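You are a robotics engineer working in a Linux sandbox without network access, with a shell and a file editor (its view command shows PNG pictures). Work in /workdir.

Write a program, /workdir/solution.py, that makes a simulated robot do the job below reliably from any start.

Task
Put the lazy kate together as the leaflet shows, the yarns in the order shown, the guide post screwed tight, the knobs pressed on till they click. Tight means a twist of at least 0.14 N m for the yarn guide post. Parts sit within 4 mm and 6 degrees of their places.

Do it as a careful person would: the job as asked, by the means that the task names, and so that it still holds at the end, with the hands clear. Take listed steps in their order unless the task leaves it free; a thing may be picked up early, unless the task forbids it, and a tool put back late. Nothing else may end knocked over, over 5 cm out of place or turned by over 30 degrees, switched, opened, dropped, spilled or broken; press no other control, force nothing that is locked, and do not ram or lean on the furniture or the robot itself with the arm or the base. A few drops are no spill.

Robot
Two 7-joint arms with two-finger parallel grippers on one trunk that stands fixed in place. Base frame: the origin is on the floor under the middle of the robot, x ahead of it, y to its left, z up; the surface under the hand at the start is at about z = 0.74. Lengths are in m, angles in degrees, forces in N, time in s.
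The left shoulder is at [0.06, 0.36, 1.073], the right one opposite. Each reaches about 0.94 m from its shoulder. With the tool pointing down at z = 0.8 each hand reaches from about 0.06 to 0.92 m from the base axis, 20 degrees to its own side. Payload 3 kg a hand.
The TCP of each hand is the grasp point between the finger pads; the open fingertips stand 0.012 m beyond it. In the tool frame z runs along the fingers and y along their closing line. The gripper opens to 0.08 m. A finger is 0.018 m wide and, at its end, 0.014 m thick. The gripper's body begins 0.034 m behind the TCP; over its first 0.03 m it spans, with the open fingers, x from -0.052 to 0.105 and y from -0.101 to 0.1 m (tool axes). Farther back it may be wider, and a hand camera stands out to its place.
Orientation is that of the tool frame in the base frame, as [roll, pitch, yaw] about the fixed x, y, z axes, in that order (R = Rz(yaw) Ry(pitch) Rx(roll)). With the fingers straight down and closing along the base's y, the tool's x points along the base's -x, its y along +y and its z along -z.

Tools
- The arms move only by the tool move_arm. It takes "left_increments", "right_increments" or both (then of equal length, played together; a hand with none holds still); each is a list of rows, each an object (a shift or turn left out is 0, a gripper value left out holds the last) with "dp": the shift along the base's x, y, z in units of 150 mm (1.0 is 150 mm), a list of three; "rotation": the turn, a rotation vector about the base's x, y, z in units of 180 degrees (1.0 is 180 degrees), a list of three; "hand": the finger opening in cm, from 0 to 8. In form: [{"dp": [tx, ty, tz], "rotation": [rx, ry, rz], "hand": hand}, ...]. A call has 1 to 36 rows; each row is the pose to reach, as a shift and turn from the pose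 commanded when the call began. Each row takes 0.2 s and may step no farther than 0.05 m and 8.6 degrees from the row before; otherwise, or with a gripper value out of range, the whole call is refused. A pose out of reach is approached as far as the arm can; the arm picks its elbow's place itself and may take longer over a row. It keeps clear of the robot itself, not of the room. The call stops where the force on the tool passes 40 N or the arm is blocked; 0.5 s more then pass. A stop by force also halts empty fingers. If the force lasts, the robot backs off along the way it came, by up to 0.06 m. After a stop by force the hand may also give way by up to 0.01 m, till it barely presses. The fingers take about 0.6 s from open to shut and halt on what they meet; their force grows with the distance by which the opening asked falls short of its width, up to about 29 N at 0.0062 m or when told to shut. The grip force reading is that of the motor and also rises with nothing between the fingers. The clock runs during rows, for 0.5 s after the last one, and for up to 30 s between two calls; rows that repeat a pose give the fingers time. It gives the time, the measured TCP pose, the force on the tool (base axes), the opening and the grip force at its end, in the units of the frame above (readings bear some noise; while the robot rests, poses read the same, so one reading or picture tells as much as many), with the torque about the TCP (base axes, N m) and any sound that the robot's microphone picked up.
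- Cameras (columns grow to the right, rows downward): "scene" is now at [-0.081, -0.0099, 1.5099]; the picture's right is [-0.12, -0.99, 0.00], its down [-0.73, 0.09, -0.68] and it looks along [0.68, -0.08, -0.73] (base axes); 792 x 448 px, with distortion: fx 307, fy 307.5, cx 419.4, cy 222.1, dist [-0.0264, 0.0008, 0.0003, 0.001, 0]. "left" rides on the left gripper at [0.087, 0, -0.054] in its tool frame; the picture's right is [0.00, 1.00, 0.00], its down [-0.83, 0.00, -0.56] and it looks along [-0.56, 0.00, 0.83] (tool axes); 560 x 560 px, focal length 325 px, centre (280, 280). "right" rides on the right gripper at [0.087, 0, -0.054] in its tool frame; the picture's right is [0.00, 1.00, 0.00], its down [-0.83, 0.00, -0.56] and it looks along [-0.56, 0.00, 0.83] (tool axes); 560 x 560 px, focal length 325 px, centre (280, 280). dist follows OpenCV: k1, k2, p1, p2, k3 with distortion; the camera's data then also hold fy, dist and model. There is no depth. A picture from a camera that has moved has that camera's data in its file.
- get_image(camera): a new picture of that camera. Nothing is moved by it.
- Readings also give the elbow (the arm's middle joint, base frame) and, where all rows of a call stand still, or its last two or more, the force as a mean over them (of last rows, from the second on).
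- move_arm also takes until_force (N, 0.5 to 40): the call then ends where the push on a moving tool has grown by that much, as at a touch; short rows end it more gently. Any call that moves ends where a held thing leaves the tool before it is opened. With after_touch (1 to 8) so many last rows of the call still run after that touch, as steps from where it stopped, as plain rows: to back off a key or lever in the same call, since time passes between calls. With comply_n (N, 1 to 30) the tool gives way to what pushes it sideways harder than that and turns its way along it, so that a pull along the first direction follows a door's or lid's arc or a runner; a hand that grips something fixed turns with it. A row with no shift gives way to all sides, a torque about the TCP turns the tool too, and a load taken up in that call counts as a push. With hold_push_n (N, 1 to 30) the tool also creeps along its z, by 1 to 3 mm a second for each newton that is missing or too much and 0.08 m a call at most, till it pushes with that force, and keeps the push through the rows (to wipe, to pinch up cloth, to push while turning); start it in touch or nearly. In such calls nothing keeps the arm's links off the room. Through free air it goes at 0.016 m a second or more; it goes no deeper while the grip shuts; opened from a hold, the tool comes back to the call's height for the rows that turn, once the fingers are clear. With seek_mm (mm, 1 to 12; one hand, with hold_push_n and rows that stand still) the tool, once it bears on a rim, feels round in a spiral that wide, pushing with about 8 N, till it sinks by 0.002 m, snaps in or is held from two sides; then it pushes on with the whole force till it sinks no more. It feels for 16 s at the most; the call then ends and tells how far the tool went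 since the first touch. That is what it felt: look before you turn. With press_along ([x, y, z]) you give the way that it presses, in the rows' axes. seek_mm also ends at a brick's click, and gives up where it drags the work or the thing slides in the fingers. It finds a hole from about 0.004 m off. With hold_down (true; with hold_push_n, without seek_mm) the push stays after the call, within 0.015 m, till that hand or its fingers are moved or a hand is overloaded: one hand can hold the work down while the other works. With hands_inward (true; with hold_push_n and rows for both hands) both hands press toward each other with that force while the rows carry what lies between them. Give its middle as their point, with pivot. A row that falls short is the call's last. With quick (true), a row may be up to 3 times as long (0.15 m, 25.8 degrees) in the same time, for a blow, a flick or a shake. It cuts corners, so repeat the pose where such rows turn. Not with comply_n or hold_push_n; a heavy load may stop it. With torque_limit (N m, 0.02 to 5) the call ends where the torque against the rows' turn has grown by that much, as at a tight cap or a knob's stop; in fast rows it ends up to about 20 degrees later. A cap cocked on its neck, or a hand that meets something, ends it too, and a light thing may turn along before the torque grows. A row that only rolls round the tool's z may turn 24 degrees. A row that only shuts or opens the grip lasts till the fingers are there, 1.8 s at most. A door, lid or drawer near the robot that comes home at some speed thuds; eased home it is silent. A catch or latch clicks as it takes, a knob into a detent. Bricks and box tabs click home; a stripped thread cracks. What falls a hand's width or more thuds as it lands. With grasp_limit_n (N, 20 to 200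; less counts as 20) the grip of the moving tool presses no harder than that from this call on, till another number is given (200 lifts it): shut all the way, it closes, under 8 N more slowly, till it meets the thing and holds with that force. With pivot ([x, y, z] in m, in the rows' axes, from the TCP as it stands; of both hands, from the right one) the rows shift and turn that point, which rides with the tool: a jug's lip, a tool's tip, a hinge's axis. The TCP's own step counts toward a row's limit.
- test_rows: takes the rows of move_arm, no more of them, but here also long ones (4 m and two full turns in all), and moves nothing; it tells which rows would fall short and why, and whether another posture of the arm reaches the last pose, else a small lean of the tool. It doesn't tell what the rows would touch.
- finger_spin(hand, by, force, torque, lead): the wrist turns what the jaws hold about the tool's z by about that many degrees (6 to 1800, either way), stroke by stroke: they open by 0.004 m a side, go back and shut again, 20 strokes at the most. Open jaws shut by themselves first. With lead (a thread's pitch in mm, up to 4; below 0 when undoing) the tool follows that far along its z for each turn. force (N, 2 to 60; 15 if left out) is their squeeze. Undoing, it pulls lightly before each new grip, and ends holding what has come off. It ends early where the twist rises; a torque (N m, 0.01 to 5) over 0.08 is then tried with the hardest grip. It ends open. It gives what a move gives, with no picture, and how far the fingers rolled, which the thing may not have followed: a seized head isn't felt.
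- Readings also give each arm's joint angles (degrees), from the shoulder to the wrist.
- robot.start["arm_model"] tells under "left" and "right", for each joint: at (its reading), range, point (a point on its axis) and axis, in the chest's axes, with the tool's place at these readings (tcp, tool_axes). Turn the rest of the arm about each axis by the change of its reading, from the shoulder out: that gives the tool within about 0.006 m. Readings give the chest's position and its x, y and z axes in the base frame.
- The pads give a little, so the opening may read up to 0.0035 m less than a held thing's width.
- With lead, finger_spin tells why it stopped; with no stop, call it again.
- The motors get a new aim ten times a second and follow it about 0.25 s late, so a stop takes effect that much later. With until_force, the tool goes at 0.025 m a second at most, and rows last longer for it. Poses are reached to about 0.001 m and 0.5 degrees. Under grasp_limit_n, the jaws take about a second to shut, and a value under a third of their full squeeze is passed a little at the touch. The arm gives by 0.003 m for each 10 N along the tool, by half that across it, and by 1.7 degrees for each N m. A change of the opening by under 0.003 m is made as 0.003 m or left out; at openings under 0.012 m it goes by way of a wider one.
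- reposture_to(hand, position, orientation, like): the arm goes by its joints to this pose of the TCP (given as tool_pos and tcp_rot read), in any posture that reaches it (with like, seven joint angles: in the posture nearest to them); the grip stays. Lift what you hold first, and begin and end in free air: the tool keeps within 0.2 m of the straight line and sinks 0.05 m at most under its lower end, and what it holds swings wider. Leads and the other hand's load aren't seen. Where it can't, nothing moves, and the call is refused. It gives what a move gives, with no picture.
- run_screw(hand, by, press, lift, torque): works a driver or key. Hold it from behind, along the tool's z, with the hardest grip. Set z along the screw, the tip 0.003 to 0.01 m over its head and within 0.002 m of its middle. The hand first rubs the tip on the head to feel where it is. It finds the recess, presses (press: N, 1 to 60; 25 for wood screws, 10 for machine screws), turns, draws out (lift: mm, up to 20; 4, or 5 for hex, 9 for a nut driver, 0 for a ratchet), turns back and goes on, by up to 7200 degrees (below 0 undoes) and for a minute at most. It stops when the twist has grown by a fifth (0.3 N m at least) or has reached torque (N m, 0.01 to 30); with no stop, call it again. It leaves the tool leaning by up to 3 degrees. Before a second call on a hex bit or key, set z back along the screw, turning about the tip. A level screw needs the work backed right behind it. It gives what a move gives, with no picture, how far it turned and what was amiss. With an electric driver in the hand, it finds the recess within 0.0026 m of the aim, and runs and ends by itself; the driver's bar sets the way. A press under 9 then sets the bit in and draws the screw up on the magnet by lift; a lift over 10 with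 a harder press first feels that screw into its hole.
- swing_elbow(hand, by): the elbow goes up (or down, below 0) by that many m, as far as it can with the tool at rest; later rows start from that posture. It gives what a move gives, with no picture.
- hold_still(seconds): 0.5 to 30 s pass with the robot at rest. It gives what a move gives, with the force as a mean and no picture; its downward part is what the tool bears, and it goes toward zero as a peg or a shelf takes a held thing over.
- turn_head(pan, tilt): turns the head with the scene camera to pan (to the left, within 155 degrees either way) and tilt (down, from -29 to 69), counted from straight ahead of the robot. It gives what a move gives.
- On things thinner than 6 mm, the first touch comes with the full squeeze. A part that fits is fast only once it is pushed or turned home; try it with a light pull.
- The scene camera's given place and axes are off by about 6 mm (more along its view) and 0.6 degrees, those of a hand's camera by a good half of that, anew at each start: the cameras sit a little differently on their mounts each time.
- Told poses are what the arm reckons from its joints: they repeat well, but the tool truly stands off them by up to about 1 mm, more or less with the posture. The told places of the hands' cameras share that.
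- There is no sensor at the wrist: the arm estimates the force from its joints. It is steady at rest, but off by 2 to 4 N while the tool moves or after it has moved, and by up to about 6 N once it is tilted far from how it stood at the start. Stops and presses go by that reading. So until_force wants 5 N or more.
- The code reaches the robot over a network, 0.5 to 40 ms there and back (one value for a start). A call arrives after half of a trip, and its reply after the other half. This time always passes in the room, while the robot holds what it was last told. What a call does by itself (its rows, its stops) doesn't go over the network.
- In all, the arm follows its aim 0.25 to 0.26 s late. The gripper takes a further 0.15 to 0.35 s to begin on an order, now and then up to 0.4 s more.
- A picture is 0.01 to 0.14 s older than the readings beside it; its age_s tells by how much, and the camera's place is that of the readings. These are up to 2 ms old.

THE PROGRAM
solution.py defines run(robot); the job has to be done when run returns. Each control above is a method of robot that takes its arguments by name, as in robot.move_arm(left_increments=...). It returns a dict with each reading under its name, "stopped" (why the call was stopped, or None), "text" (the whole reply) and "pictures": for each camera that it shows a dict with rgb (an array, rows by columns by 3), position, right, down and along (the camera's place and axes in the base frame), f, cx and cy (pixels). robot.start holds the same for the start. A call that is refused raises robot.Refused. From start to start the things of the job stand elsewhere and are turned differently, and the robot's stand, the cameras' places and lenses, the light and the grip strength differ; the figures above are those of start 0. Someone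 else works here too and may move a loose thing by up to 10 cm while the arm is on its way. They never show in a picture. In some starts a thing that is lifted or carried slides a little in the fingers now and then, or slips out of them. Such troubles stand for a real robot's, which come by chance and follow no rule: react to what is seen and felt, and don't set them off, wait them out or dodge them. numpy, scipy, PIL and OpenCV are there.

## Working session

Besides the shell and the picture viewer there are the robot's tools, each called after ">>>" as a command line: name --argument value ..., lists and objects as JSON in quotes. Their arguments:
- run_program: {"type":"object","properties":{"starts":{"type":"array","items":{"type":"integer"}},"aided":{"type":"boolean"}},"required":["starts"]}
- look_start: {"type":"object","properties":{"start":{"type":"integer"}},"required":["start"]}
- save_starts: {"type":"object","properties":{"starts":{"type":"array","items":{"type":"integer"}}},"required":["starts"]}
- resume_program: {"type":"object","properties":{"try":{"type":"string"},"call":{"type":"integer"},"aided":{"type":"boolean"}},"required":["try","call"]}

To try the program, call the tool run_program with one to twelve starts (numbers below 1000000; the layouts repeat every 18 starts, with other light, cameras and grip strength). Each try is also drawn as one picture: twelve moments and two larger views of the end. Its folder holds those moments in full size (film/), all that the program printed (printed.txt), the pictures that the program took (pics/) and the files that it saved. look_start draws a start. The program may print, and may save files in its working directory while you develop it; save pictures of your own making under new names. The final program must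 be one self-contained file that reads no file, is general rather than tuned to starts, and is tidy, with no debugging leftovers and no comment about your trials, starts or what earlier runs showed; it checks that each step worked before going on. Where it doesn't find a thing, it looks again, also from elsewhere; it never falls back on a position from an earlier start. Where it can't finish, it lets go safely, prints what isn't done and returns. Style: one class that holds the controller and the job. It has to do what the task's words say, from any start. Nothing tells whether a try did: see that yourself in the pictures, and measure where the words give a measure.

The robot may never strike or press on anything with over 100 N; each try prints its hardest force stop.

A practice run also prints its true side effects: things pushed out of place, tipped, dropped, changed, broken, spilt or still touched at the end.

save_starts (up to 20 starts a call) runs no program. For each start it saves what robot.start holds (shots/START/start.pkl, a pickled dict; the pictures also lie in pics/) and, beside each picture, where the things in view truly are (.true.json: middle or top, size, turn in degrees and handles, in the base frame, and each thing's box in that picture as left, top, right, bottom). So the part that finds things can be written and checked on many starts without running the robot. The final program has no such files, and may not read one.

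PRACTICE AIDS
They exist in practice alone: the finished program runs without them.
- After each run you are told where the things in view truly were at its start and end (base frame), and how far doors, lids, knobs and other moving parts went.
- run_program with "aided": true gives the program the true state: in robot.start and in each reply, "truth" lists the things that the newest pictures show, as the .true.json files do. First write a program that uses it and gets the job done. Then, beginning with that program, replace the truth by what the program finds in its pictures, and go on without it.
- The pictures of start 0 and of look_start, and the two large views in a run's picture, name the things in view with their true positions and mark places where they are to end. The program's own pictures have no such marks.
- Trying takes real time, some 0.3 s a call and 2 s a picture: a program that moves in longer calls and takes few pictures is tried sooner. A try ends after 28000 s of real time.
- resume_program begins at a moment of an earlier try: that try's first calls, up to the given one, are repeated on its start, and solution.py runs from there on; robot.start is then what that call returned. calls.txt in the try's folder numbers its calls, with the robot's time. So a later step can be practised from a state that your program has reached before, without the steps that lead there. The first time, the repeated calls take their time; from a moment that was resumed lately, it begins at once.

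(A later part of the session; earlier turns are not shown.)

```bash
cd /workdir && cat src/d_find.py
```

```text
# ---------------------------------------------------------------------------- finding things
def edge_maps(view):
    """Edge strength by direction, widened by a pixel; what is hidden counts as undecided."""
    if view.maps is None:
        pixels = np.dstack(np.meshgrid(*map(np.arange, view.free.shape[::-1])))
        view.maps = [cv2.dilate(edge_strength(view, pixels, np.float32([np.cos(a), np.sin(a)])),
                                np.ones((3, 3))) for a in np.arange(8) * np.pi / 8]
    return np.pad(np.where(view.free > 0, view.maps, 0.25), ((0, 0), (1, 1), (1, 1)),
                  constant_values=0.25)


def match(view, maps, points, tangents, places):
    """The mean edge strength of a model that is shifted to each of several nearby places."""
    normals = image_edges(view, places.mean(axis=0) + points, tangents)[1]
    direction = np.round(np.arctan2(normals[:, 1], normals[:, 0]) * 8 / np.pi).astype(int) % 8
    local = np.float32(to_local(view.camera, places))[:, None] + np.float32(points @ view.camera.R)
    scale = view.f / np.maximum(local[..., 2], 1e-4)
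    u, v = (np.clip(local[..., i] * scale + (view.centre[i] + 1.5), 0, maps.shape[2 - i] - 1)
            for i in (0, 1))
    return maps[direction, v.astype(int), u.astype(int)].mean(axis=1)


def search_grid(view, middle, half):
    """A level grid about a point that is fine enough for this picture, and its tiles."""
    cell = 2.3 * np.linalg.norm(view.camera.p - middle) / view.f
    grid = level_grid(middle, half, middle[2], cell)
    corners = product(range(0, grid.shape[0], 50), range(0, grid.shape[1], 50))
    return grid, cell, [np.s_[i:i + 50, j:j + 50] for i, j in corners]


def find_flat(view, edges, guess, half, yaws):
    """The pose of a flat model, shifted and turned from a guess, that suits the picture."""
    maps, (grid, _, tiles) = edge_maps(view), search_grid(view, guess.p, half)
    best = (-1.0, None)
    for yaw, rise, tile in product(yaws, (-5 * MM, 0.0, 5 * MM), tiles):
        axes, places = turn("z", yaw) @ guess.R, grid[tile].reshape(-1, 3) + rise * UP
        scores = match(view, maps, *(e @ axes.T for e in edges(15 * MM)), places)
        if scores.max() > best[0]:
            best = (scores.max(), pose(places[scores.argmax()], axes))
    return fit_flat([view], edges, best[1], 5 * MM)


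def fit_flat(views, edges, start, give):
    slack = (np.eye(3), [give, give, give, 0.05, 0.05, 2.0])
    return fit_edges(lambda eye, model=edges(4 * MM): model, start, views, slack)


def fit_bush(views, middle):
    slack = (np.eye(3), [2 * MM, 2 * MM, 0.2 * MM, 0.01, 0.01, 0.01])
    return fit_edges(lambda eye: circle(BUSH_RADIUS, 0.0, 48), pose(middle), views, slack,
                     (2.0, 1.5, 1.5))


def tone_at(view, points):
    """The colour at these points as log red/green and log green/blue, against the grey board."""
    logs = np.log(sample(view.rgb, project(view, points)) + 1.0)
    return logs[..., :2] - logs[..., 1:] - view.white


def likeness(view, shape, points):
    """From 0 to 1, how well the colours at these points suit a kind of part."""
    miss = (tone_at(view, points) - shape.tone) / [0.07, 0.04 + 0.16 * shape.tone[1]]
    return np.exp(-0.5 * (miss ** 2).sum(axis=-1))


def seen_skin(part, rings, view):
    points = to_world(part, facing(part.shape, rings, to_local(part, view.camera.p)))
    return points[in_sight(view, points)]


def read_yarns(view, leaflet):
    """The colours of the yarns in the leaflet's picture of the finished kate, or None."""
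    patch = level_grid((0, 0), (4 * MM, 3 * MM), 0.0, MM).reshape(-1, 3)
    points = to_world(leaflet, LEAFLET_YARNS[:, None] + patch)
    tones = np.median(tone_at(view, points), axis=1)
    distinct = min(np.linalg.norm(a - b) for a, b in combinations(tones, 2)) > 0.25
    return tones if distinct and in_sight(view, points).all() else None


def yarn_of(bobbin, views, yarns):
    """Which of the leaflet's yarns is on a bobbin; None if too little of it shows."""
    rings = [(24.4, h) for h in range(14, 66, 6)]
    tones = np.vstack([tone_at(view, seen_skin(bobbin, rings, view)) for view in views])
    if len(tones) < 8:
        return None
    return int(np.linalg.norm(yarns - np.median(tones, axis=0), axis=1).argmin())


def in_hole(scene, points):
    offsets = np.asarray(points)[..., None, :2] - scene.holes[:, :2]
    return np.linalg.norm(offsets, axis=-1).min(axis=-1) < 12 * MM


def scan(view, scene, shape, middle, half, most):
    """The poses at rest around a point in which a kind of part suits the picture best."""
    maps, (grid, cell, tiles) = edge_maps(view), search_grid(view, middle, half)
    grid[..., 2] = floor_under(scene.slabs, grid) - BUSH_DEPTH * (shape is SPINDLE) * in_hole(scene, grid)
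    scores = np.zeros((len(shape.rests),) + grid.shape[:2])
    for tile, (axis, score) in product(tiles, zip(shape.rests, scores)):
        axes, lift = turn_onto(UP, axis), drop_of(shape, axis)
        places = grid[tile] + lift * UP
        eye = (view.camera.p - places.mean(axis=(0, 1))) @ axes
        weight = in_sight(view, places).astype(float)
        if weight.any() and shape.skin:
            skin = facing(shape, shape.skin, eye) @ axes.T
            skin = skin[::len(skin) // 8 + 1]
            weight *= likeness(view, shape, places[:, :, None] + skin).sum(axis=2) / max(len(skin), 1)
        worth = weight > 0.25
        if worth.any():
            points, tangents = (e @ axes.T for e in outline(shape, eye, 4 * MM))
            keep = points[:, 2] > -lift - MM
            score[tile][worth] = (match(view, maps, points[keep], tangents[keep], places[worth])
                                  * weight[worth] ** 0.3)
    spots = peaks(scores.max(axis=0), 0.3, int(20 * MM / cell) | 1, most)
    axes = [shape.rests[scores[:, i, j].argmax()] for i, j in spots]
    return [pose(grid[spot] + drop_of(shape, axis) * UP, turn_onto(UP, axis))
            for spot, axis in zip(spots, axes)]


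def fit_part(shape, start, views, slack, **options):
    """Fit a part's outline, and judge the colour within it."""
    fit = fit_edges(lambda eye: outline(shape, eye), start, views, slack, **options)
    part = placed(shape, fit, score=fit.score, colour=1.0)
    if shape.skin:
        colours = np.concatenate([likeness(view, shape, seen_skin(part, shape.skin, view))
                                  for view in views])
        part.colour = colours.sum() / max(len(colours), 1)
    return part


def fit_eyelet(post, views):
    """The post's axes, turned about its own axis so that x lies in the plane of the eyelet."""
    slack = (post.R, [0.2 * MM, 0.2 * MM, 0.5 * MM, 0.2, 0.2, 10.0])
    fits = [fit_edges(eyelet_outline, pose(post.p, post.R @ turn("z", spin)), views, slack,
                      (4.0, 2.0, 1.5)) for spin in range(0, 180, 10)]
    x = max(fits, key=lambda fit: fit.score).R[:, 0]
    return post.R @ turn("z", heading(x @ post.R))


def on_leaflet(view, leaflet, point):
    """Whether a point would be hidden by the leaflet, so that what shows there is only printed."""
    eye, spot = to_local(leaflet, [view.camera.p, point])
    crossing = eye + (spot - eye) * eye[2] / (eye[2] - spot[2])
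    return spot[2] < 0 < eye[2] and (np.abs(crossing[:2]) < LEAFLET_HALF).all()


def floor_for(shape, guess, scene):
    """The height under which a part's edges are hidden: an upright spindle stands in a hole."""
    return floor_under(scene.slabs, guess.p) + MM if shape is SPINDLE and guess.R[2, 2] > 0.9 else 0.0


def share_in_sight(view, part):
    points = outline(part.shape, to_local(part, view.camera.p), 4 * MM)[0]
    return in_sight(view, to_world(part, points)).mean()


def spot_parts(view, scene, shape, middle, half, allowance):
    """The parts of a kind that one picture shows around a point, besides the known ones."""
    found = list(lying_spindles(view, scene, middle, half, allowance)) if shape is SPINDLE else []
    slack = (np.eye(3), [4 * MM, 4 * MM, 3 * MM, 8.0, 8.0, 8.0])
    for guess in scan(view, scene, shape, middle, half, 8):
        part = fit_part(shape, guess, [view], slack, reaches=(3.0, 2.0, 1.5),
                        floor=floor_for(shape, guess, scene))
        if (part.score > shape.sure - allowance and part.colour > 0.5 - allowance
                and share_in_sight(view, part) > 0.45 and not on_leaflet(view, scene.leaflet, part.p)
                and (shape is not SPINDLE or may_stand(view, scene, part, middle))):
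            found.append(part)
            mask_out(view, surface(part), 3)
    return [part for i, part in enumerate(found) if not any(
        np.linalg.norm(part.p - other.p) < shape.radius + 15 * MM
        for other in scene.parts + found[:i] if other.shape is shape)]


def is_gone(view, scene, part):
    """Whether a picture has a clear sight of a known part's place, and doesn't show it there."""
    eye = view.camera.p
    ray = part.p + np.outer(np.arange(10, 150, 5) * MM, unit(eye - part.p))
    view = hiding(view, [other for other in scene.parts
                         if np.linalg.norm(other.p - eye) < np.linalg.norm(part.p - eye)])
    if (part.shape is SPINDLE or np.linalg.norm(part.p - eye) > 0.55
            or (ray[:, 2] < floor_under(scene.slabs, ray) + 8 * MM).any()
            or share_in_sight(view, part) < 0.7):
        return False
    slack = (np.eye(3), [4 * MM, 4 * MM, 3 * MM, 8.0, 8.0, 8.0])
    fit = fit_part(part.shape, part, [view], slack, reaches=(5.0, 3.0, 2.0, 1.5))
    return fit.score * np.sqrt(fit.colour) < 0.13


def may_stand(view, scene, spindle, middle):
    """Any two lines, or a hole seen from above, look like an upright spindle.

    So it has to show from the side, and to stand in a hole or where it is being looked for.
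    """
    return (angle_between(spindle.R[:, 2], view.camera.p - spindle.p) > 15
            and (in_hole(scene, spindle.p) or np.linalg.norm((spindle.p - middle)[:2]) < 60 * MM))


def lying_spindles(view, scene, middle, half, allowance):
    """The spindles that lie around a point, each with the pixels of its ends.

    They show as bright streaks without colour. One end is taken to be on a floor, and the other
    one as level with it as suits the streak's length.
    """
    white = cv2.GaussianBlur(view.rgb.min(axis=2), (0, 0), 1.0)
    size = int(12 * MM * view.f / np.linalg.norm(view.camera.p - middle)) | 1
    ground = cv2.morphologyEx(white, cv2.MORPH_OPEN, np.ones((size, size)))
    bright = (ground < (0.72 + allowance) * white) & (view.free > 0)
    _, labels, boxes, _ = cv2.connectedComponentsWithStats(bright.astype(np.uint8))
    levels = TABLE_Z + SPINDLE.radius + np.array([0, 8, 22, 37, 48, 60]) * MM
    for label in np.flatnonzero(boxes[1:, 2:4].max(axis=1) > 3 * size) + 1:
        pixels = np.argwhere(labels == label)[:, ::-1]
        axes = np.linalg.svd(pixels - pixels.mean(axis=0), full_matrices=False)[2]
        along, across = axes @ (pixels - pixels.mean(axis=0)).T
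        tips = pixels.mean(axis=0) + np.outer([along.min(), along.max()], axes[0])
        spindles = []
        for heights in product(levels, levels) if across.std() < size / 4 else ():
            ends = on_level(view, tips, np.c_[list(heights)])
            line, place = ends[1] - ends[0], ends.mean(axis=0)
            length = np.linalg.norm(line) / SPINDLE.length
            gap = (ends[:, 2] - floor_under(scene.slabs, ends)).min() - SPINDLE.radius
            if (abs(gap) < 5 * MM and 0.65 - allowance < length < 1.15
                    and (np.abs(place - middle)[:2] < half).all()
                    and not on_leaflet(view, scene.leaflet, place)):
                spindles.append(placed(SPINDLE, pose(place, turn_onto(UP, line)), score=0.5,
                                       tips=tips, doubt=abs(length - 1) + 5 * abs(line[2])))
        if spindles:
            yield min(spindles, key=lambda spindle: spindle.doubt)


def bore_is_up(knob, views):
    """Whether a knob's top has a dark spot in its middle; its outline is much the same either way."""
    def brightness(view, radii):
        points = knob.p + np.vstack([circle(r * MM, KNOB.length / 2, 12)[0] for r in radii])
        return sample(view.rgb, project(view, points)).sum(axis=1)

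    return any(np.percentile(brightness(view, (0.5, 2, 3.5)), 25)
               < 0.7 * np.median(brightness(view, (7, 8))) for view in views)


def shoulder_lead(spindle, views):
    """How much more a spindle shows a step across it near its top than near its foot."""
    def step(view, end):
        grid = level_grid((0, 0), (3.5 * MM, 3.5 * MM), 0.0, MM).reshape(-1, 3)
        points = to_world(spindle, grid + UP * end * np.arange(47, 57)[:, None, None] * MM)
        across = np.cross(spindle.R[:, 2], unit(view.camera.p - spindle.p))
        return edge_strength(view, *image_edges(view, points, across)).mean(axis=1).max()

    return np.median([step(view, 1) - step(view, -1) for view in views])


def settled(part, views, scene):
    """A part fitted anew, standing or lying level on what is under it."""
    shape, axis = part.shape, at_rest(part.R[:, 2])
    height = floor_under(scene.slabs, part.p) + drop_of(shape, axis)
    slack = (np.eye(3), [4 * MM, 4 * MM, 0.3 * MM, 0.3, 0.3, 12.0])
    fit = fit_part(shape, pose([*part.p[:2], height], turn_onto(UP, axis)), views, slack)
    fit.merit = fit.score
    return fit


def refit_lying_spindle(part, views, scene):
    """A lying spindle's pose in close pictures, and how clearly they show which end is its top.

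    It mirrors what it lies on, so its streak tells more than its outline does.
    """
    def frame_of(x):
        return pose(part.p + x[:3] * MM, turn_onto(UP, part.R @ [x[3], x[4], 100.0]))

    def misses(x):
        frame, errors = frame_of(x), [0.05 * x]
        for view, tips in streaks:
            a, b = project(view, to_world(frame, np.outer([-0.5, 0.5], SPINDLE.length * UP)))
            along = unit(b - a)
            errors += [(tips - a) @ [along[1], -along[0]], 0.2 * (tips - (a + b) / 2).mean(axis=0)]
        return np.concatenate(errors)

    streaks = [(view, found.tips) for view in views
               for found in lying_spindles(view, scene, part.p, (60 * MM, 60 * MM), 0.0)
               if abs(found.R[:, 2] @ part.R[:, 2]) > 0.8]
    guess = frame_of(least_squares(misses, np.zeros(5), loss="soft_l1").x)
    slack = (guess.R, [1.5 * MM, 1.5 * MM, 5 * MM, 1.5, 1.5, 1.0])
    fits = [fit_part(SPINDLE, pose(to_world(guess, slide * MM * UP), guess.R @ turn("x", flip)), views, slack)
            for slide, flip in product((-8, -4, 0, 4, 8), (0, 180))]
    best = max(fits, key=lambda fit: fit.score)
    level = settled(best, views, scene)
    if np.linalg.norm(level.p - best.p) < 3 * MM and abs(best.R[2, 2]) < 0.05:
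        best = level
    lead = shoulder_lead(best, views)
    best.R = best.R @ turn("x", 180 * (lead < 0))
    best.score += 0.1 if streaks else -0.1
    return best, abs(lead) * (len(streaks) > 1)


def guesses_for(part, view, scene):
    """Poses in which a part may truly lie that was seen from afar."""
    shape = part.shape
    guesses = [part] + scan(view, scene, shape, part.p, (25 * MM, 25 * MM), 2)
    if shape is KNOB or (shape.reversible and part.R[2, 2] > 0.5):
        return guesses + [pose(part.p, turn_onto(UP, rest)) for rest in shape.rests
                          if shape is KNOB or rest[2] > 0.5]
    if shape is SPINDLE and in_hole(scene, part.p):
        foot = min(scene.holes, key=lambda hole: np.linalg.norm(hole - part.p)) - BUSH_DEPTH * UP
        return guesses + [pose(foot + lean * shape.length / 2, turn_onto(UP, lean))
                          for lean in leaning(2.5, 90) + leaning(5, 45)]
    return guesses + [pose(g.p, g.R @ turn("x", 180)) for g in guesses if g.R[2, 2] < 0.5]


def refit_part(part, views, scene):
    """The best pose of a part in close pictures, and by how much it beats quite other poses."""
    shape = part.shape
    if shape is SPINDLE and part.R[2, 2] < 0.9:
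        return refit_lying_spindle(part, views, scene)
    slack = (np.eye(3), [6 * MM, 6 * MM, 5 * MM, 12.0, 12.0, 12.0])
    fits = [fit_part(shape, guess, views, slack, reaches=(8.0, 5.0, 3.0, 2.0, 1.5, 1.5),
                     floor=floor_for(shape, guess, scene))
            for guess in guesses_for(part, views[0], scene)]
    if shape is KNOB:
        bore_up = bore_is_up(max(fits, key=lambda fit: fit.score), views)
        fits = [fit for fit in fits if (fit.R[2, 2] < -0.5) == bore_up] or fits
    for fit in fits:        # away from a rim, a part that doesn't rest level is less likely
        on_rim = np.linalg.norm(surface(fit)[:, None] - scene.rims, axis=2).min() < 6 * MM
        fit.merit = fit.score - (0.08 if on_rim else 0.18)
    if shape is not SPINDLE:
        fits += [settled(fit, views, scene) for fit in fits]
    best = max(fits, key=lambda fit: fit.merit)
    alike = (np.abs if shape.reversible else np.array)([fit.R[:, 2] @ best.R[:, 2] for fit in fits])
    if shape.reversible and best.R[2, 2] < 0:
        best.R = best.R @ turn("x", 180)
    return best, best.merit - max([-1.0] + [fit.merit for fit, a in zip(fits, alike) if a < 0.8])


def fit_held(held, views):
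    """The pose of a part in the fingers, in the tool's frame.

    A hand's camera can't judge well how far off the part is. So of the poses that suit the
    pictures, the one is taken that asks for the least change; a slide downward asks for little.
    """
    views = [Record(**{**vars(view), "camera": relative(view.tool, view.camera)}) for view in views]
    shape, pinch = held.shape, to_local(held, held.p * [0, 1, 0])
    axes = turn("y", -slant_of(held))
    swivels = () if shape is KNOB else (0, -8, 8, -18, 18)      # a knob looks alike either way

    def edges(eye):
        return moved(outline(shape, eye + pinch), -pinch)

    def fit(slide, swivel, give, swivel_give):
        start = pose(to_world(held, pinch + slide * MM * UP), turn("y", swivel) @ held.R)
        slack = (axes, [0.25 * MM * give, 0.8 * MM, 0.6 * MM * give, 1.5, swivel_give, 1.5])
        return fit_edges(edges, start, views, slack, (3.0 + give, 4.0, 2.5, 1.5, 1.5))

    def merit(fit):
        shift = (to_local(held, fit.p) - pinch) / MM
        return (fit.score - 0.02 * np.hypot(shift[0], shift[1]) - 0.03 * max(shift[2], -0.2 * shift[2])
                - 0.02 * angle_between(fit.R[:, 2], held.R[:, 2]))

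    slides = (3, 0, -3, -6, -10, -14, -18, -22)
    fits = [fit(0, 0, 1, 0.4)] + [fit(slide, 0, 5, 0.4) for slide in slides]
    fits += [fit(slide, swivel, 5, 2.0) for slide, swivel in product(slides, swivels)]
    best = max(fits, key=merit)
    part = placed(shape, compose(best, pose(-pinch)), held.yarn, score=best.score)
    if shape is POST:
        part.R = fit_eyelet(part, views)
    return part


def fit_tip(views, base, seat):
    """The top of a seat's spindle, which may lean a little in its bush."""
    foot = pose(to_world(base, BUSHES[seat.index] - BUSH_DEPTH * UP))
    middle = UP * SPINDLE.length / 2
    floor = to_world(base, seat.middle)[2] - seat.shape.length / 2 - 5 * MM
    slack = (np.eye(3), [0.7 * MM, 0.7 * MM, 0.7 * MM, 1.5, 1.5, 0.01])

    def edges(eye):
        spindle = moved(outline(SPINDLE, eye - middle), middle)
        if seat.shape is not KNOB:
            return spindle
        bobbin = UP * (BUSH_DEPTH + PAD.length + BOBBIN.length / 2)
        return joined([spindle, moved(outline(BOBBIN, eye - bobbin), bobbin)])

    fits = [fit_edges(edges, pose(foot.p, turn_onto(UP, axis)), views, slack, prior=foot,
                      reaches=(3.0, 2.0, 1.5, 1.5), floor=floor - 8 * MM * (seat.shape is KNOB))
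            for axis in [UP] + leaning(1.3, 60)]
    best = max(fits, key=lambda fit: fit.score)
    return to_world(best, 2 * middle), best.score
```

```bash
cd /workdir && cat src/e_plan.py
```

```text
# ---------------------------------------------------------------------------- reach and room
DOWN = np.diag([-1.0, 1.0, -1.0])
LENS = np.array([0.087, 0.0, -0.054])
SIGHT = unit(np.array([-0.56, 0.0, 0.83]))
FULL_STRETCH = 0.715
WIDE_OPEN = 80 * MM
FINGERTIP = 12 * MM
PUSH_STROKE = 60 * MM
SAFE_Z = TABLE_Z + BOARD_HEIGHT + BOBBIN.length + 8 * MM    # clear of parts wherever they stand


def attitude(yaw, tilt, roll=0.0):
    """The tool's axes; with all angles 0 it points down, and a tilt above 0 raises its camera."""
    return turn("z", yaw) @ turn("y", tilt) @ turn("x", roll) @ DOWN


def easy_yaw(hand, point):
    """The tool's yaw at a point for which the last joint is in the middle of its range."""
    return heading(point - hand.shoulder) - 45.0 * hand.side


def angles_of(hand, tool):
    """Yaw, tilt and roll of the tool, with the yaw counted the way the wrist can turn."""
    axes, easy = tool.R @ DOWN, easy_yaw(hand, tool.p)
    return np.array([easy + (heading(axes[:, 0]) - easy + 180.0) % 360.0 - 180.0,
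                     -np.degrees(np.arcsin(axes[2, 0])), heading(axes[2, :0:-1])])


def to_wrist(hand, tool):
    """The line from the shoulder to the wrist."""
    z = tool.R[:, 2]
    flange = tool.p - 0.207 * z - hand.shoulder
    return flange - 0.088 * unit(flange - (flange @ z) * z)


def stretch(hand, tool):
    return np.linalg.norm(to_wrist(hand, tool))


def elbow_lean(hand):
    """How far the elbow has swung away from its highest place."""
    line = to_wrist(hand, hand.tool)
    return angle_between(np.cross(line, hand.elbow - hand.shoulder), np.cross(line, UP))


def strain(hand, tool):
    """How awkward a pose is for the arm; infinite beyond its range."""
    twist = abs(angles_of(hand, tool)[0] - easy_yaw(hand, tool.p))
    reach = stretch(hand, tool)
    if twist > 157.0 or reach > FULL_STRETCH:
        return np.inf
    line = tool.p - 0.207 * tool.R[:, 2] - hand.shoulder
    side = unit(np.cross(UP, line))
    if tool.R[:, 2] @ unit(np.cross(line, side)) > 0.3 * abs(tool.R[:, 2] @ side) - 0.22:
        return np.inf       # the wrist would have to bend over backward
    backward = tool.R[:, 2] @ unit((hand.shoulder - tool.p) * [1, 1, 0])
    return (twist / 140.0) ** 4 + max(reach - 0.66, 0.0) / 0.035 + 5.0 * max(backward - 0.4, 0.0)


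def effort(hand, tool):
    """How far a pose is from where the hand is now."""
    swing = np.abs(angles_of(hand, tool) - angles_of(hand, hand.tool)).sum()
    return np.linalg.norm(tool.p - hand.tool.p) + swing / 300.0


def within_reach(hand, tool):
    """A pose, drawn toward the shoulder if it is too far for the arm."""
    excess = max(stretch(hand, tool) - FULL_STRETCH, 0.0)
    return shifted(tool, 1.05 * excess * unit((hand.shoulder - tool.p) * [1, 1, 0]))


def sweep(hand, start, goal, step=10 * MM):
    """Closely spaced tool poses that lead from start to goal."""
    a, b = angles_of(hand, start), angles_of(hand, goal)
    count = int(max(np.linalg.norm(goal.p - start.p) / step, np.abs(b - a).sum() / 3.9)) + 1
    return [within_reach(hand, pose(start.p + (goal.p - start.p) * t, attitude(*(a + (b - a) * t))))
            for t in np.arange(1, count + 1) / count]


def path_through(hand, waypoints, step):
    """The poses for the rows of a move, with a pause at each waypoint so that no corner is cut."""
    path = [hand.tool]
    for goal in waypoints:
        poses = sweep(hand, path[-1], goal, min(step, 10 * MM))
        for this, following in zip(poses, poses[1:]):
            if (np.linalg.norm(following.p - path[-1].p) > step
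                    or np.linalg.norm(turn_between(path[-1], following)) > 8.0):
                path.append(this)
        path += [poses[-1]] * 2
    return path[1:]


def rows_for(hand, path):
    """The rows for some poses; their turns grow on smoothly beyond half a circle."""
    rows, last = [], np.zeros(3)
    for tool in path:
        short = turn_between(hand.tool, tool) / 180.0
        last = min((short, short - 2.0 * unit(short)), key=lambda way: np.linalg.norm(way - last))
        rows.append({"dp": ((tool.p - hand.tool.p) / 0.15).tolist(), "rotation": last.tolist()})
    return rows


def stacked(groups):
    return np.vstack([np.zeros((0, 3))] + [points.reshape(-1, 3) for points in groups])


def make_scene(base, board, leaflet, parts):
    """What a hand must keep clear of: level tops with their rims, and points on all else."""
    slabs, holes, points = [], [], [surface(part) for part in parts]
    if base:
        slabs.append((base, BASE_HALF))
        holes.append(to_world(base, np.vstack([BUSHES, STUD])))
    if board:
        slabs += [(board, BOARD_HALF), (compose(board, pose(RACK_SLOTS[1])), RACK_HALF)]
        holes.append(to_world(board, RACK_SLOTS))
    if leaflet:
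        points.append(to_world(leaflet, level_grid((0, 0), LEAFLET_HALF + 5 * MM, 0, 10 * MM)))
    rims = [to_world(frame, rectangle(half, 4 * MM)[0]) for frame, half in slabs]
    return Record(base=base, board=board, leaflet=leaflet, parts=parts, slabs=slabs,
                  rims=stacked(rims), holes=stacked(holes), points=stacked(points))


def without(scene, part, *others):
    """The scene without one part, and with some others."""
    parts = [p for p in scene.parts if p is not part] + list(others)
    return make_scene(scene.base, scene.board, scene.leaflet, parts)


def room(scene, tool, gap, held=None):
    """The space left between the hand, with what it holds, and the things; -1 if it is too low."""
    boxes = hand_boxes(gap)
    low, high = boxes[:, 0].T, boxes[:, 1].T
    margins = np.array([1, 1, 1, 1, 2.5, 3, 3, 3, 3, 5, 10]) * MM

    def space(points):
        x, y, z = local = tool.R.T @ (points - tool.p).T
        local = local[:, None, (np.abs(x) < 0.15) & (np.abs(y) < 0.15) & (z < 55 * MM)]
        outside = np.maximum(low[..., None] - local, local - high[..., None]).max(axis=0)
        return (outside - margins[:, None]).min(initial=40 * MM)

    corners = to_world(tool, box_corners(boxes))
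    heights = corners[..., 2] - floor_under(scene.slabs, corners) - margins[:, None]
    if heights.min() < 0 or space(scene.rims) < 0:
        return -1.0
    if held is None:
        return space(scene.points)
    part, shape = compose(tool, held), held.shape
    if part.p[2] - drop_of(shape, part.R[:, 2]) < floor_under(scene.slabs, part.p) + 5 * MM:
        return -1.0
    local = to_local(part, np.vstack([scene.points, scene.rims]))
    outside = np.maximum(np.hypot(local[:, 0], local[:, 1]) - shape.radius,
                         np.abs(local[:, 2]) - shape.length / 2)
    return min(space(scene.points), outside.min())


def crowding(space):
    """The cost of having so little space; infinite if there is none."""
    return np.inf if space < 0 else 2.0 * np.exp(-space / (4 * MM))


def underside(tool, gap, held=None):
    """The height of the lowest point of the hand and of what it holds."""
    height = to_world(tool, box_corners(hand_boxes(gap)))[..., 2].min()
    if held is None:
        return height
    part = compose(tool, held)
    return min(height, part.p[2] - drop_of(held.shape, part.R[:, 2]))


def lifted(tool, gap, held):
    """A pose raised as far as needed to be clear of parts that have been moved unseen."""
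    return shifted(tool, max(SAFE_Z - underside(tool, gap, held), 0.0) * UP)


def route(scene, hand, goal, gap):
    """Waypoints of the lowest clear and safe way to a pose, or None."""
    def clear(tool):
        at_end = min(np.linalg.norm((tool.p - end.p)[:2]) for end in (hand.tool, goal)) < 30 * MM
        return (underside(tool, gap, hand.held) > SAFE_Z - 6 * MM
                and room(scene, tool, gap, hand.held) >= (near_end if at_end else midway))

    least = min(room(scene, tool, gap, hand.held) for tool in (hand.tool, goal))
    near_end, midway = min(0.7 * least, least, 8 * MM), (24 if hand.held else 12) * MM * (least > 0)
    for height in [None] + list(np.arange(max(hand.tool.p[2], goal.p[2]), 1.16, 0.02)):
        over = [within_reach(hand, pose([*tool.p[:2], height], tool.R))
                for tool in (hand.tool, goal) if height]
        legs = list(zip([hand.tool] + over, over + [goal]))
        if all(clear(tool) for a, b in legs for tool in sweep(hand, a, b)):
            return [b for a, b in legs
                    if b is goal or abs(b.p - a.p).max() > MM or not np.allclose(a.R, b.R)]
    return None


def by_cost(plans):
    return sorted((plan for plan in plans if np.isfinite(plan.cost)), key=lambda plan: plan.cost)


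def best_first(plans, further_cost, batch=25):
    """Yield the usable ones of some ranked plans, roughly from the cheapest on.

    further_cost completes a plan. That is slow, so it is done batch by batch.
    """
    def usable():
        for plan in plans:
            plan.cost += further_cost(plan)
            if np.isfinite(plan.cost):
                yield plan

    source = usable()
    while chosen := by_cost(islice(source, batch)):
        yield from chosen


# ---------------------------------------------------------------------------- plans
# A plan is a record with a cost and the tool poses to go through.
def aimed(target, yaw, tilt, distance):
    """The tool pose whose camera looks at a point from so far away."""
    axes = attitude(yaw, tilt)
    return pose(target - axes @ (distance * SIGHT + LENS), axes)


def overview_plans(hand, target, yaw, tilt, distance):
    """A look from higher up than anything on the board, and looks from near there."""
    for more_yaw, farther in product((0, 15, -15), (0.0, 0.06)):
        tool = aimed(target, yaw + more_yaw, tilt, distance + farther)
        sight = tool.R @ SIGHT
        tool = shifted(tool, sight * max(TABLE_Z + 0.17 - tool.p[2], 0.0) / sight[2])
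        yield Record(poses=[within_reach(hand, tool)])


def look_plans(scene, hand, target, radius, earlier):
    """Poses that give a clear, close look at a thing from another side than the earlier views."""
    def further_cost(plan):
        tool = plan.poses[0]
        line = to_world(tool, LENS) - target
        offsets = np.vstack([scene.points, scene.rims[scene.rims[:, 2] > target[2] + 8 * MM]]) - target
        along = offsets @ unit(line)
        aside = np.linalg.norm(offsets - np.outer(along, unit(line)), axis=1)
        blocking = (along > 0) & (along < np.linalg.norm(line)) & (aside < radius)
        blocking &= np.hypot(offsets[:, 0], offsets[:, 1]) > radius + 5 * MM
        space = min(room(scene, shifted(tool, -drop * UP), WIDE_OPEN) for drop in (0.0, 12 * MM))
        return crowding(space - 8 * MM) + min(blocking.sum() / 6, 3.0)

    plans = []
    for yaw, tilt, far in product(range(-135, 136, 15), (-20, -8, 4, 16, 30), (1, 1.3, 1.7, 2.2)):
        tool = aimed(target, easy_yaw(hand, target) + yaw, tilt, far * (0.13 + 1.5 * radius))
        apart = min([angle_between(tool.R @ SIGHT, view.camera.R[:, 2]) for view in earlier] + [45])
        cost = 1.5 * (far - 1) + (45 - apart) / 10 + abs(tilt - 4) / 40
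        plans.append(Record(cost=cost + strain(hand, tool) + effort(hand, tool), poses=[tool]))
    return best_first(by_cost(plans), further_cost)


def slant_of(held):
    """The tool's tilt at which a held part is upright."""
    return np.degrees(np.arctan2(held.R[0, 2], -held.R[2, 2]))


def holding(held, place, yaw, lean=0.0):
    """The tool pose that has a held part standing on a point, leaning so far from upright."""
    hanging = DOWN @ held.R[:, 2]
    axis = turn("z", heading(hanging)) @ turn("y", lean) @ UP
    axes = turn("z", yaw) @ turn_onto(hanging, axis) @ DOWN
    return pose(place + UP * drop_of(held.shape, axis) - axes @ held.p, axes)


def fit_to_insert(held):
    return abs(slant_of(held)) < held.shape.slant and abs(held.R[1, 2]) < 0.2


def opening_for(shape):
    return shape.width + 14 * MM


def clear_above(tool, top):
    """A pose raised so that the fingertips are well above some height."""
    return shifted(tool, UP * max(top + FINGERTIP + 15 * MM - tool.p[2], 20 * MM))


def insert_plans(scene, hand, held, seat):
    """Ways to see a seat from both sides of the held part, and then to lower the part into it."""
    shape, mouth = held.shape, to_world(scene.base, seat.mouth)

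    def further_cost(plan):
        over = holding(held, mouth, plan.yaw)
        for plan.depth in np.arange(seat.travel, seat.entry, -2 * MM):
            home = shifted(over, -plan.depth * UP)
            space = room(scene, home, opening_for(shape))
            if space > 0 or not (shape is PAD or shape is SPINDLE):
                break
        aside = over.R[:, 1] * (shape.radius + 20 * MM)
        for rise in np.arange(20 * MM, 0.14 if space > 0 else 0.0, 15 * MM):
            looks = [within_reach(hand, shifted(over, rise * UP + s * aside)) for s in (1, -1)]
            if min(room(scene, p, shape.width, held) for p in sweep(hand, *looks)) > 8 * MM:
                plan.poses = looks + [over, home]
                cost = 0.0 if shape is PAD else crowding(space) + 100.0 * (seat.travel - plan.depth)
                return cost + strain(hand, home) + 10.0 * rise
        return np.inf

    plans = []
    in_line = heading(scene.base.R[:, 1]) - heading(holding(held, mouth, 0.0).R @ held.R[:, 0])
    in_line += THREAD_OVERRUN if shape is POST else 0.0
    for turned in range(0, 360, 15) if fit_to_insert(held) else ():
        tool = holding(held, mouth, in_line + turned)
        eyelet_askew = abs(np.sin(np.radians(turned))) if shape is POST else 0.0
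        plans.append(Record(cost=strain(hand, tool) + effort(hand, tool) + 8.0 * eyelet_askew,
                            yaw=in_line + turned))
    return best_first(by_cost(plans), further_cost, 8)


def free_spots(scene, shape):
    """Level places where a part could be stood for a moment."""
    spots = []
    for frame, half in scene.slabs:
        reach = np.maximum(half - 20 * MM, 0.0)
        lines = [np.linspace(-r, r, 1 + int(np.ceil(r / (17 * MM)))) for r in reach]
        grid = to_world(frame, [(x, y, 0.0) for x, y in product(*lines)])
        things = np.vstack([scene.points, scene.rims[scene.rims[:, 2] > frame.p[2] + 10 * MM]])
        for spot in grid[floor_under(scene.slabs, grid) < frame.p[2] + MM]:
            if (np.linalg.norm((things - spot)[:, :2], axis=1).min() > shape.radius + 22 * MM
                    and np.linalg.norm(scene.holes - spot, axis=1).min() > shape.radius + 12 * MM):
                spots.append(spot)
    return spots


def rest_plans(scene, hand, held, spots, goal):
    """Ways to set a part down, on its foot or else on its side, on the way to a goal."""
    shape = held.shape
    leans = {POST.name: (0, 90), SPINDLE.name: (90,), PAD.name: (0,), BOBBIN.name: (0, 90),
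             KNOB.name: (0, 8, 16, 85, 92, 180)}[shape.name]

    def further_cost(plan):
        tool = shifted(plan.tool, plan.spot)
        plan.poses = [shifted(tool, 25 * MM * UP), tool]
        cost = strain(hand, tool)
        return cost + crowding(room(scene, tool, opening_for(shape))) if cost < np.inf else cost

    plans = []
    for lean, yaw in product(leans, range(0, 360, 15)):
        tool = holding(held, 2.5 * MM * UP, yaw, lean)
        lowest = underside(tool, 0.0)
        axis = at_rest(tool.R @ held.R[:, 2])
        rest = pose(UP * drop_of(shape, axis), turn_onto(UP, axis))
        for spot in spots:
            if spot[2] + lowest > TABLE_Z and tool.R[2, 2] < -0.2:
                way = np.linalg.norm(spot - hand.tool.p) + 2.0 * np.linalg.norm(spot - goal)
                plans.append(Record(cost=lean / 16 + 3.0 * way, spot=spot, yaw=yaw, lean=lean,
                                    tool=tool, after=placed(shape, shifted(rest, spot), held.yarn)))
    return best_first(by_cost(plans), further_cost, 100)


def grasp_plans(scene, hand, part, slants, as_ball=False):
    """Ways to take a part with the fingers at these angles to its axis, or to the vertical."""
    shape, gap = part.shape, opening_for(part.shape)
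    top, lying = surface(part)[:, 2].max(), abs(part.R[2, 2]) < 0.5
    thin = lying and shape is SPINDLE

    def further_cost(plan):
        for shallower in MM * np.arange(12 if thin else 9 if lying else 7):
            tool = shifted(plan.tool, -shallower * plan.tool.R[:, 2])
            space = room(scene, tool, gap)
            if space > 0:
                plan.poses = [clear_above(tool, top), tool]
                plan.held = placed(shape, relative(tool, plan.frame), part.yarn)
                if min(room(scene, p, gap) for p in sweep(hand, tool, plan.poses[0])) > 0:
                    return shallower / (4 * MM) + crowding(space)
            elif -1 < space < -6 * MM:
                break
        return np.inf

    plans = []
    ends = (0, 180) if shape.reversible and lying else (0,)
    lower = np.array([0, 15, 45, 65, -15, -25] if thin else [0]) * MM
    for end, slant, spin in product(ends, slants, range(0, 360, 15)):
        frame = pose(part.p, part.R @ turn("x", end))
        axis = UP if as_ball else frame.R[:, 2]
        axes = turn_onto(UP, axis) @ attitude(heading(axis) + spin, slant)
        tilt = angle_between(axes[:, 2], -UP)
        along = shape.grip[1] + (shape.grip[0] - shape.grip[1]) * np.cos(np.radians(slant))
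        for down in lower if tilt < 50 and abs(axes[2, 1]) < 0.3 else ():
            tool = pose(part.p + axis * (along - down - shape.length / 2), axes)
            cost = (angle_between(axes[:, 2], -frame.R[:, 2]) / 15 + (tilt / 35) ** 2
                    + 4.0 * abs(axes[2, 1]) + 30.0 * abs(down))
            plans.append(Record(cost=cost + strain(hand, tool) + effort(hand, tool), tool=tool,
                                frame=frame))
    return best_first(by_cost(plans), further_cost)


def followed_by(grasps, next_plans):
    """Those grasps after which there is a way to go on."""
    onward = {}

    def further_cost(plan):
        grip = (*np.round(plan.held.R[:, 2], 2), *np.round(plan.held.p / (10 * MM)))
        if grip not in onward:
            onward[grip] = min([p.cost for p in islice(next_plans(plan.held), 1)] + [np.inf])
        return onward[grip]

    return best_first(grasps, further_cost)


def direct_plans(scene, hand, part, seat):
    """Grasps from which this hand can put a part straight into its seat."""
    slants = [s for s in (0, 10, -10, 18, -18, 24, -24, 30, -30, 46, -46, 62, 66, 75, 82)
              if abs(s) < part.shape.slant - 3]
    others = without(scene, part)
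    return followed_by(grasp_plans(scene, hand, part, slants),
                       lambda held: insert_plans(others, hand, held, seat))


def staging_plans(scene, hands, hand, held, seat):
    """Ways to set a part down so that it is better placed for being taken again."""
    def onward(plan, taker):
        later = without(scene, None, plan.after)
        if plan.lean < held.shape.slant + 30:
            return direct_plans(later, taker, plan.after, seat)
        return grasp_plans(later, taker, plan.after, (plan.lean - 28, plan.lean - 25))

    verdicts = {}
    goal = to_world(scene.base, seat.middle)
    for plan in rest_plans(scene, hand, held, free_spots(scene, held.shape), goal):
        key = (*plan.spot, *np.round(plan.after.R[:, 2], 1))
        if key not in verdicts:
            verdicts[key] = any(any(onward(plan, taker)) for taker in hands)
        if verdicts[key]:
            yield plan


def aside_plans(scene, hand, held, blocked):
    """Ways to set a part down on the board, well away from a point where it was in the way."""
    spots = [spot for spot in free_spots(scene, held.shape)
             if spot[2] < scene.board.p[2] + MM and np.linalg.norm(spot - blocked) > 0.17]
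    return rest_plans(scene, hand, held, spots, hand.tool.p)


def indirect_plans(scene, hand, part, set_down_plans):
    """Grasps from which this hand can set a part down again."""
    slants = [0, 10, -10, 20, -20, 30, -30, -44, 62, 65, 72, 90, -90, 152, 156, -134]
    grasps = grasp_plans(scene, hand, part, slants)
    if part.shape is KNOB and part.R[2, 2] < 0.5:
        grasps = chain(grasps, grasp_plans(scene, hand, part, (0, 12, -12, 24, -24), as_ball=True))
    others = without(scene, part)
    return followed_by(grasps, lambda held: set_down_plans(others, hand, held))


def push_plans(scene, hand, part):
    """Ways to push a part that can't be gripped toward open ground, with the shut fingertips."""
    others, skin, shape = without(scene, part), surface(part), part.shape
    floor = floor_under(scene.slabs, skin).min()
    walls = KDTree(np.vstack([others.points, others.rims[others.rims[:, 2] > floor + 2 * MM]])[:, :2])
    home = to_world(scene.board, [-0.1, 0.0, 0.0])

    def openness(points):
        return np.min(walls.query(points[..., :2])[0])

    def further_cost(plan):
        for back in np.arange(shape.radius + 12 * MM, shape.radius + 50 * MM, 3 * MM):
            start = shifted(plan.tool, back * plan.side)
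            if room(scene, start, 0.0) > 2 * MM:
                plan.poses = [clear_above(start, skin[:, 2].max()), start, shifted(start, plan.way)]
                space = min(room(others, tool, 0.0) for tool in sweep(hand, *plan.poses[1:]))
                return crowding(space) + sum(strain(hand, tool) for tool in plan.poses[1:])
        return np.inf

    plans = []
    to_end = part.R[:, 2] * [1, 1, 0] * max(shape.length / 2 - shape.radius, 0.0)
    for end, bearing, veer in product((-1, 1), range(0, 360, 15), (0, 20, -20, 35, -35)):
        point = [*(part.p + end * to_end)[:2], floor + FINGERTIP + 3 * MM]
        side = turn("z", bearing)[:, 0]
        way = -PUSH_STROKE * turn("z", veer) @ side
        gain = min(openness(point + way), 70 * MM) - openness(np.array(point))
        if gain > 12 * MM and openness(skin + way / 2) > min(openness(skin), 5 * MM):
            farther = np.linalg.norm(point + way - home) - np.linalg.norm(point - home)
            cost = abs(veer) / 30 + (farther / 3 - gain) / (10 * MM)
            plans += [Record(cost=cost + abs(tilt) / 20, side=side, way=way,
                             tool=pose(point, attitude(yaw, tilt)))
                      for yaw, tilt in product(range(0, 360, 30), (0, 20, -20))]
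    return best_first(by_cost(plans), further_cost)
```

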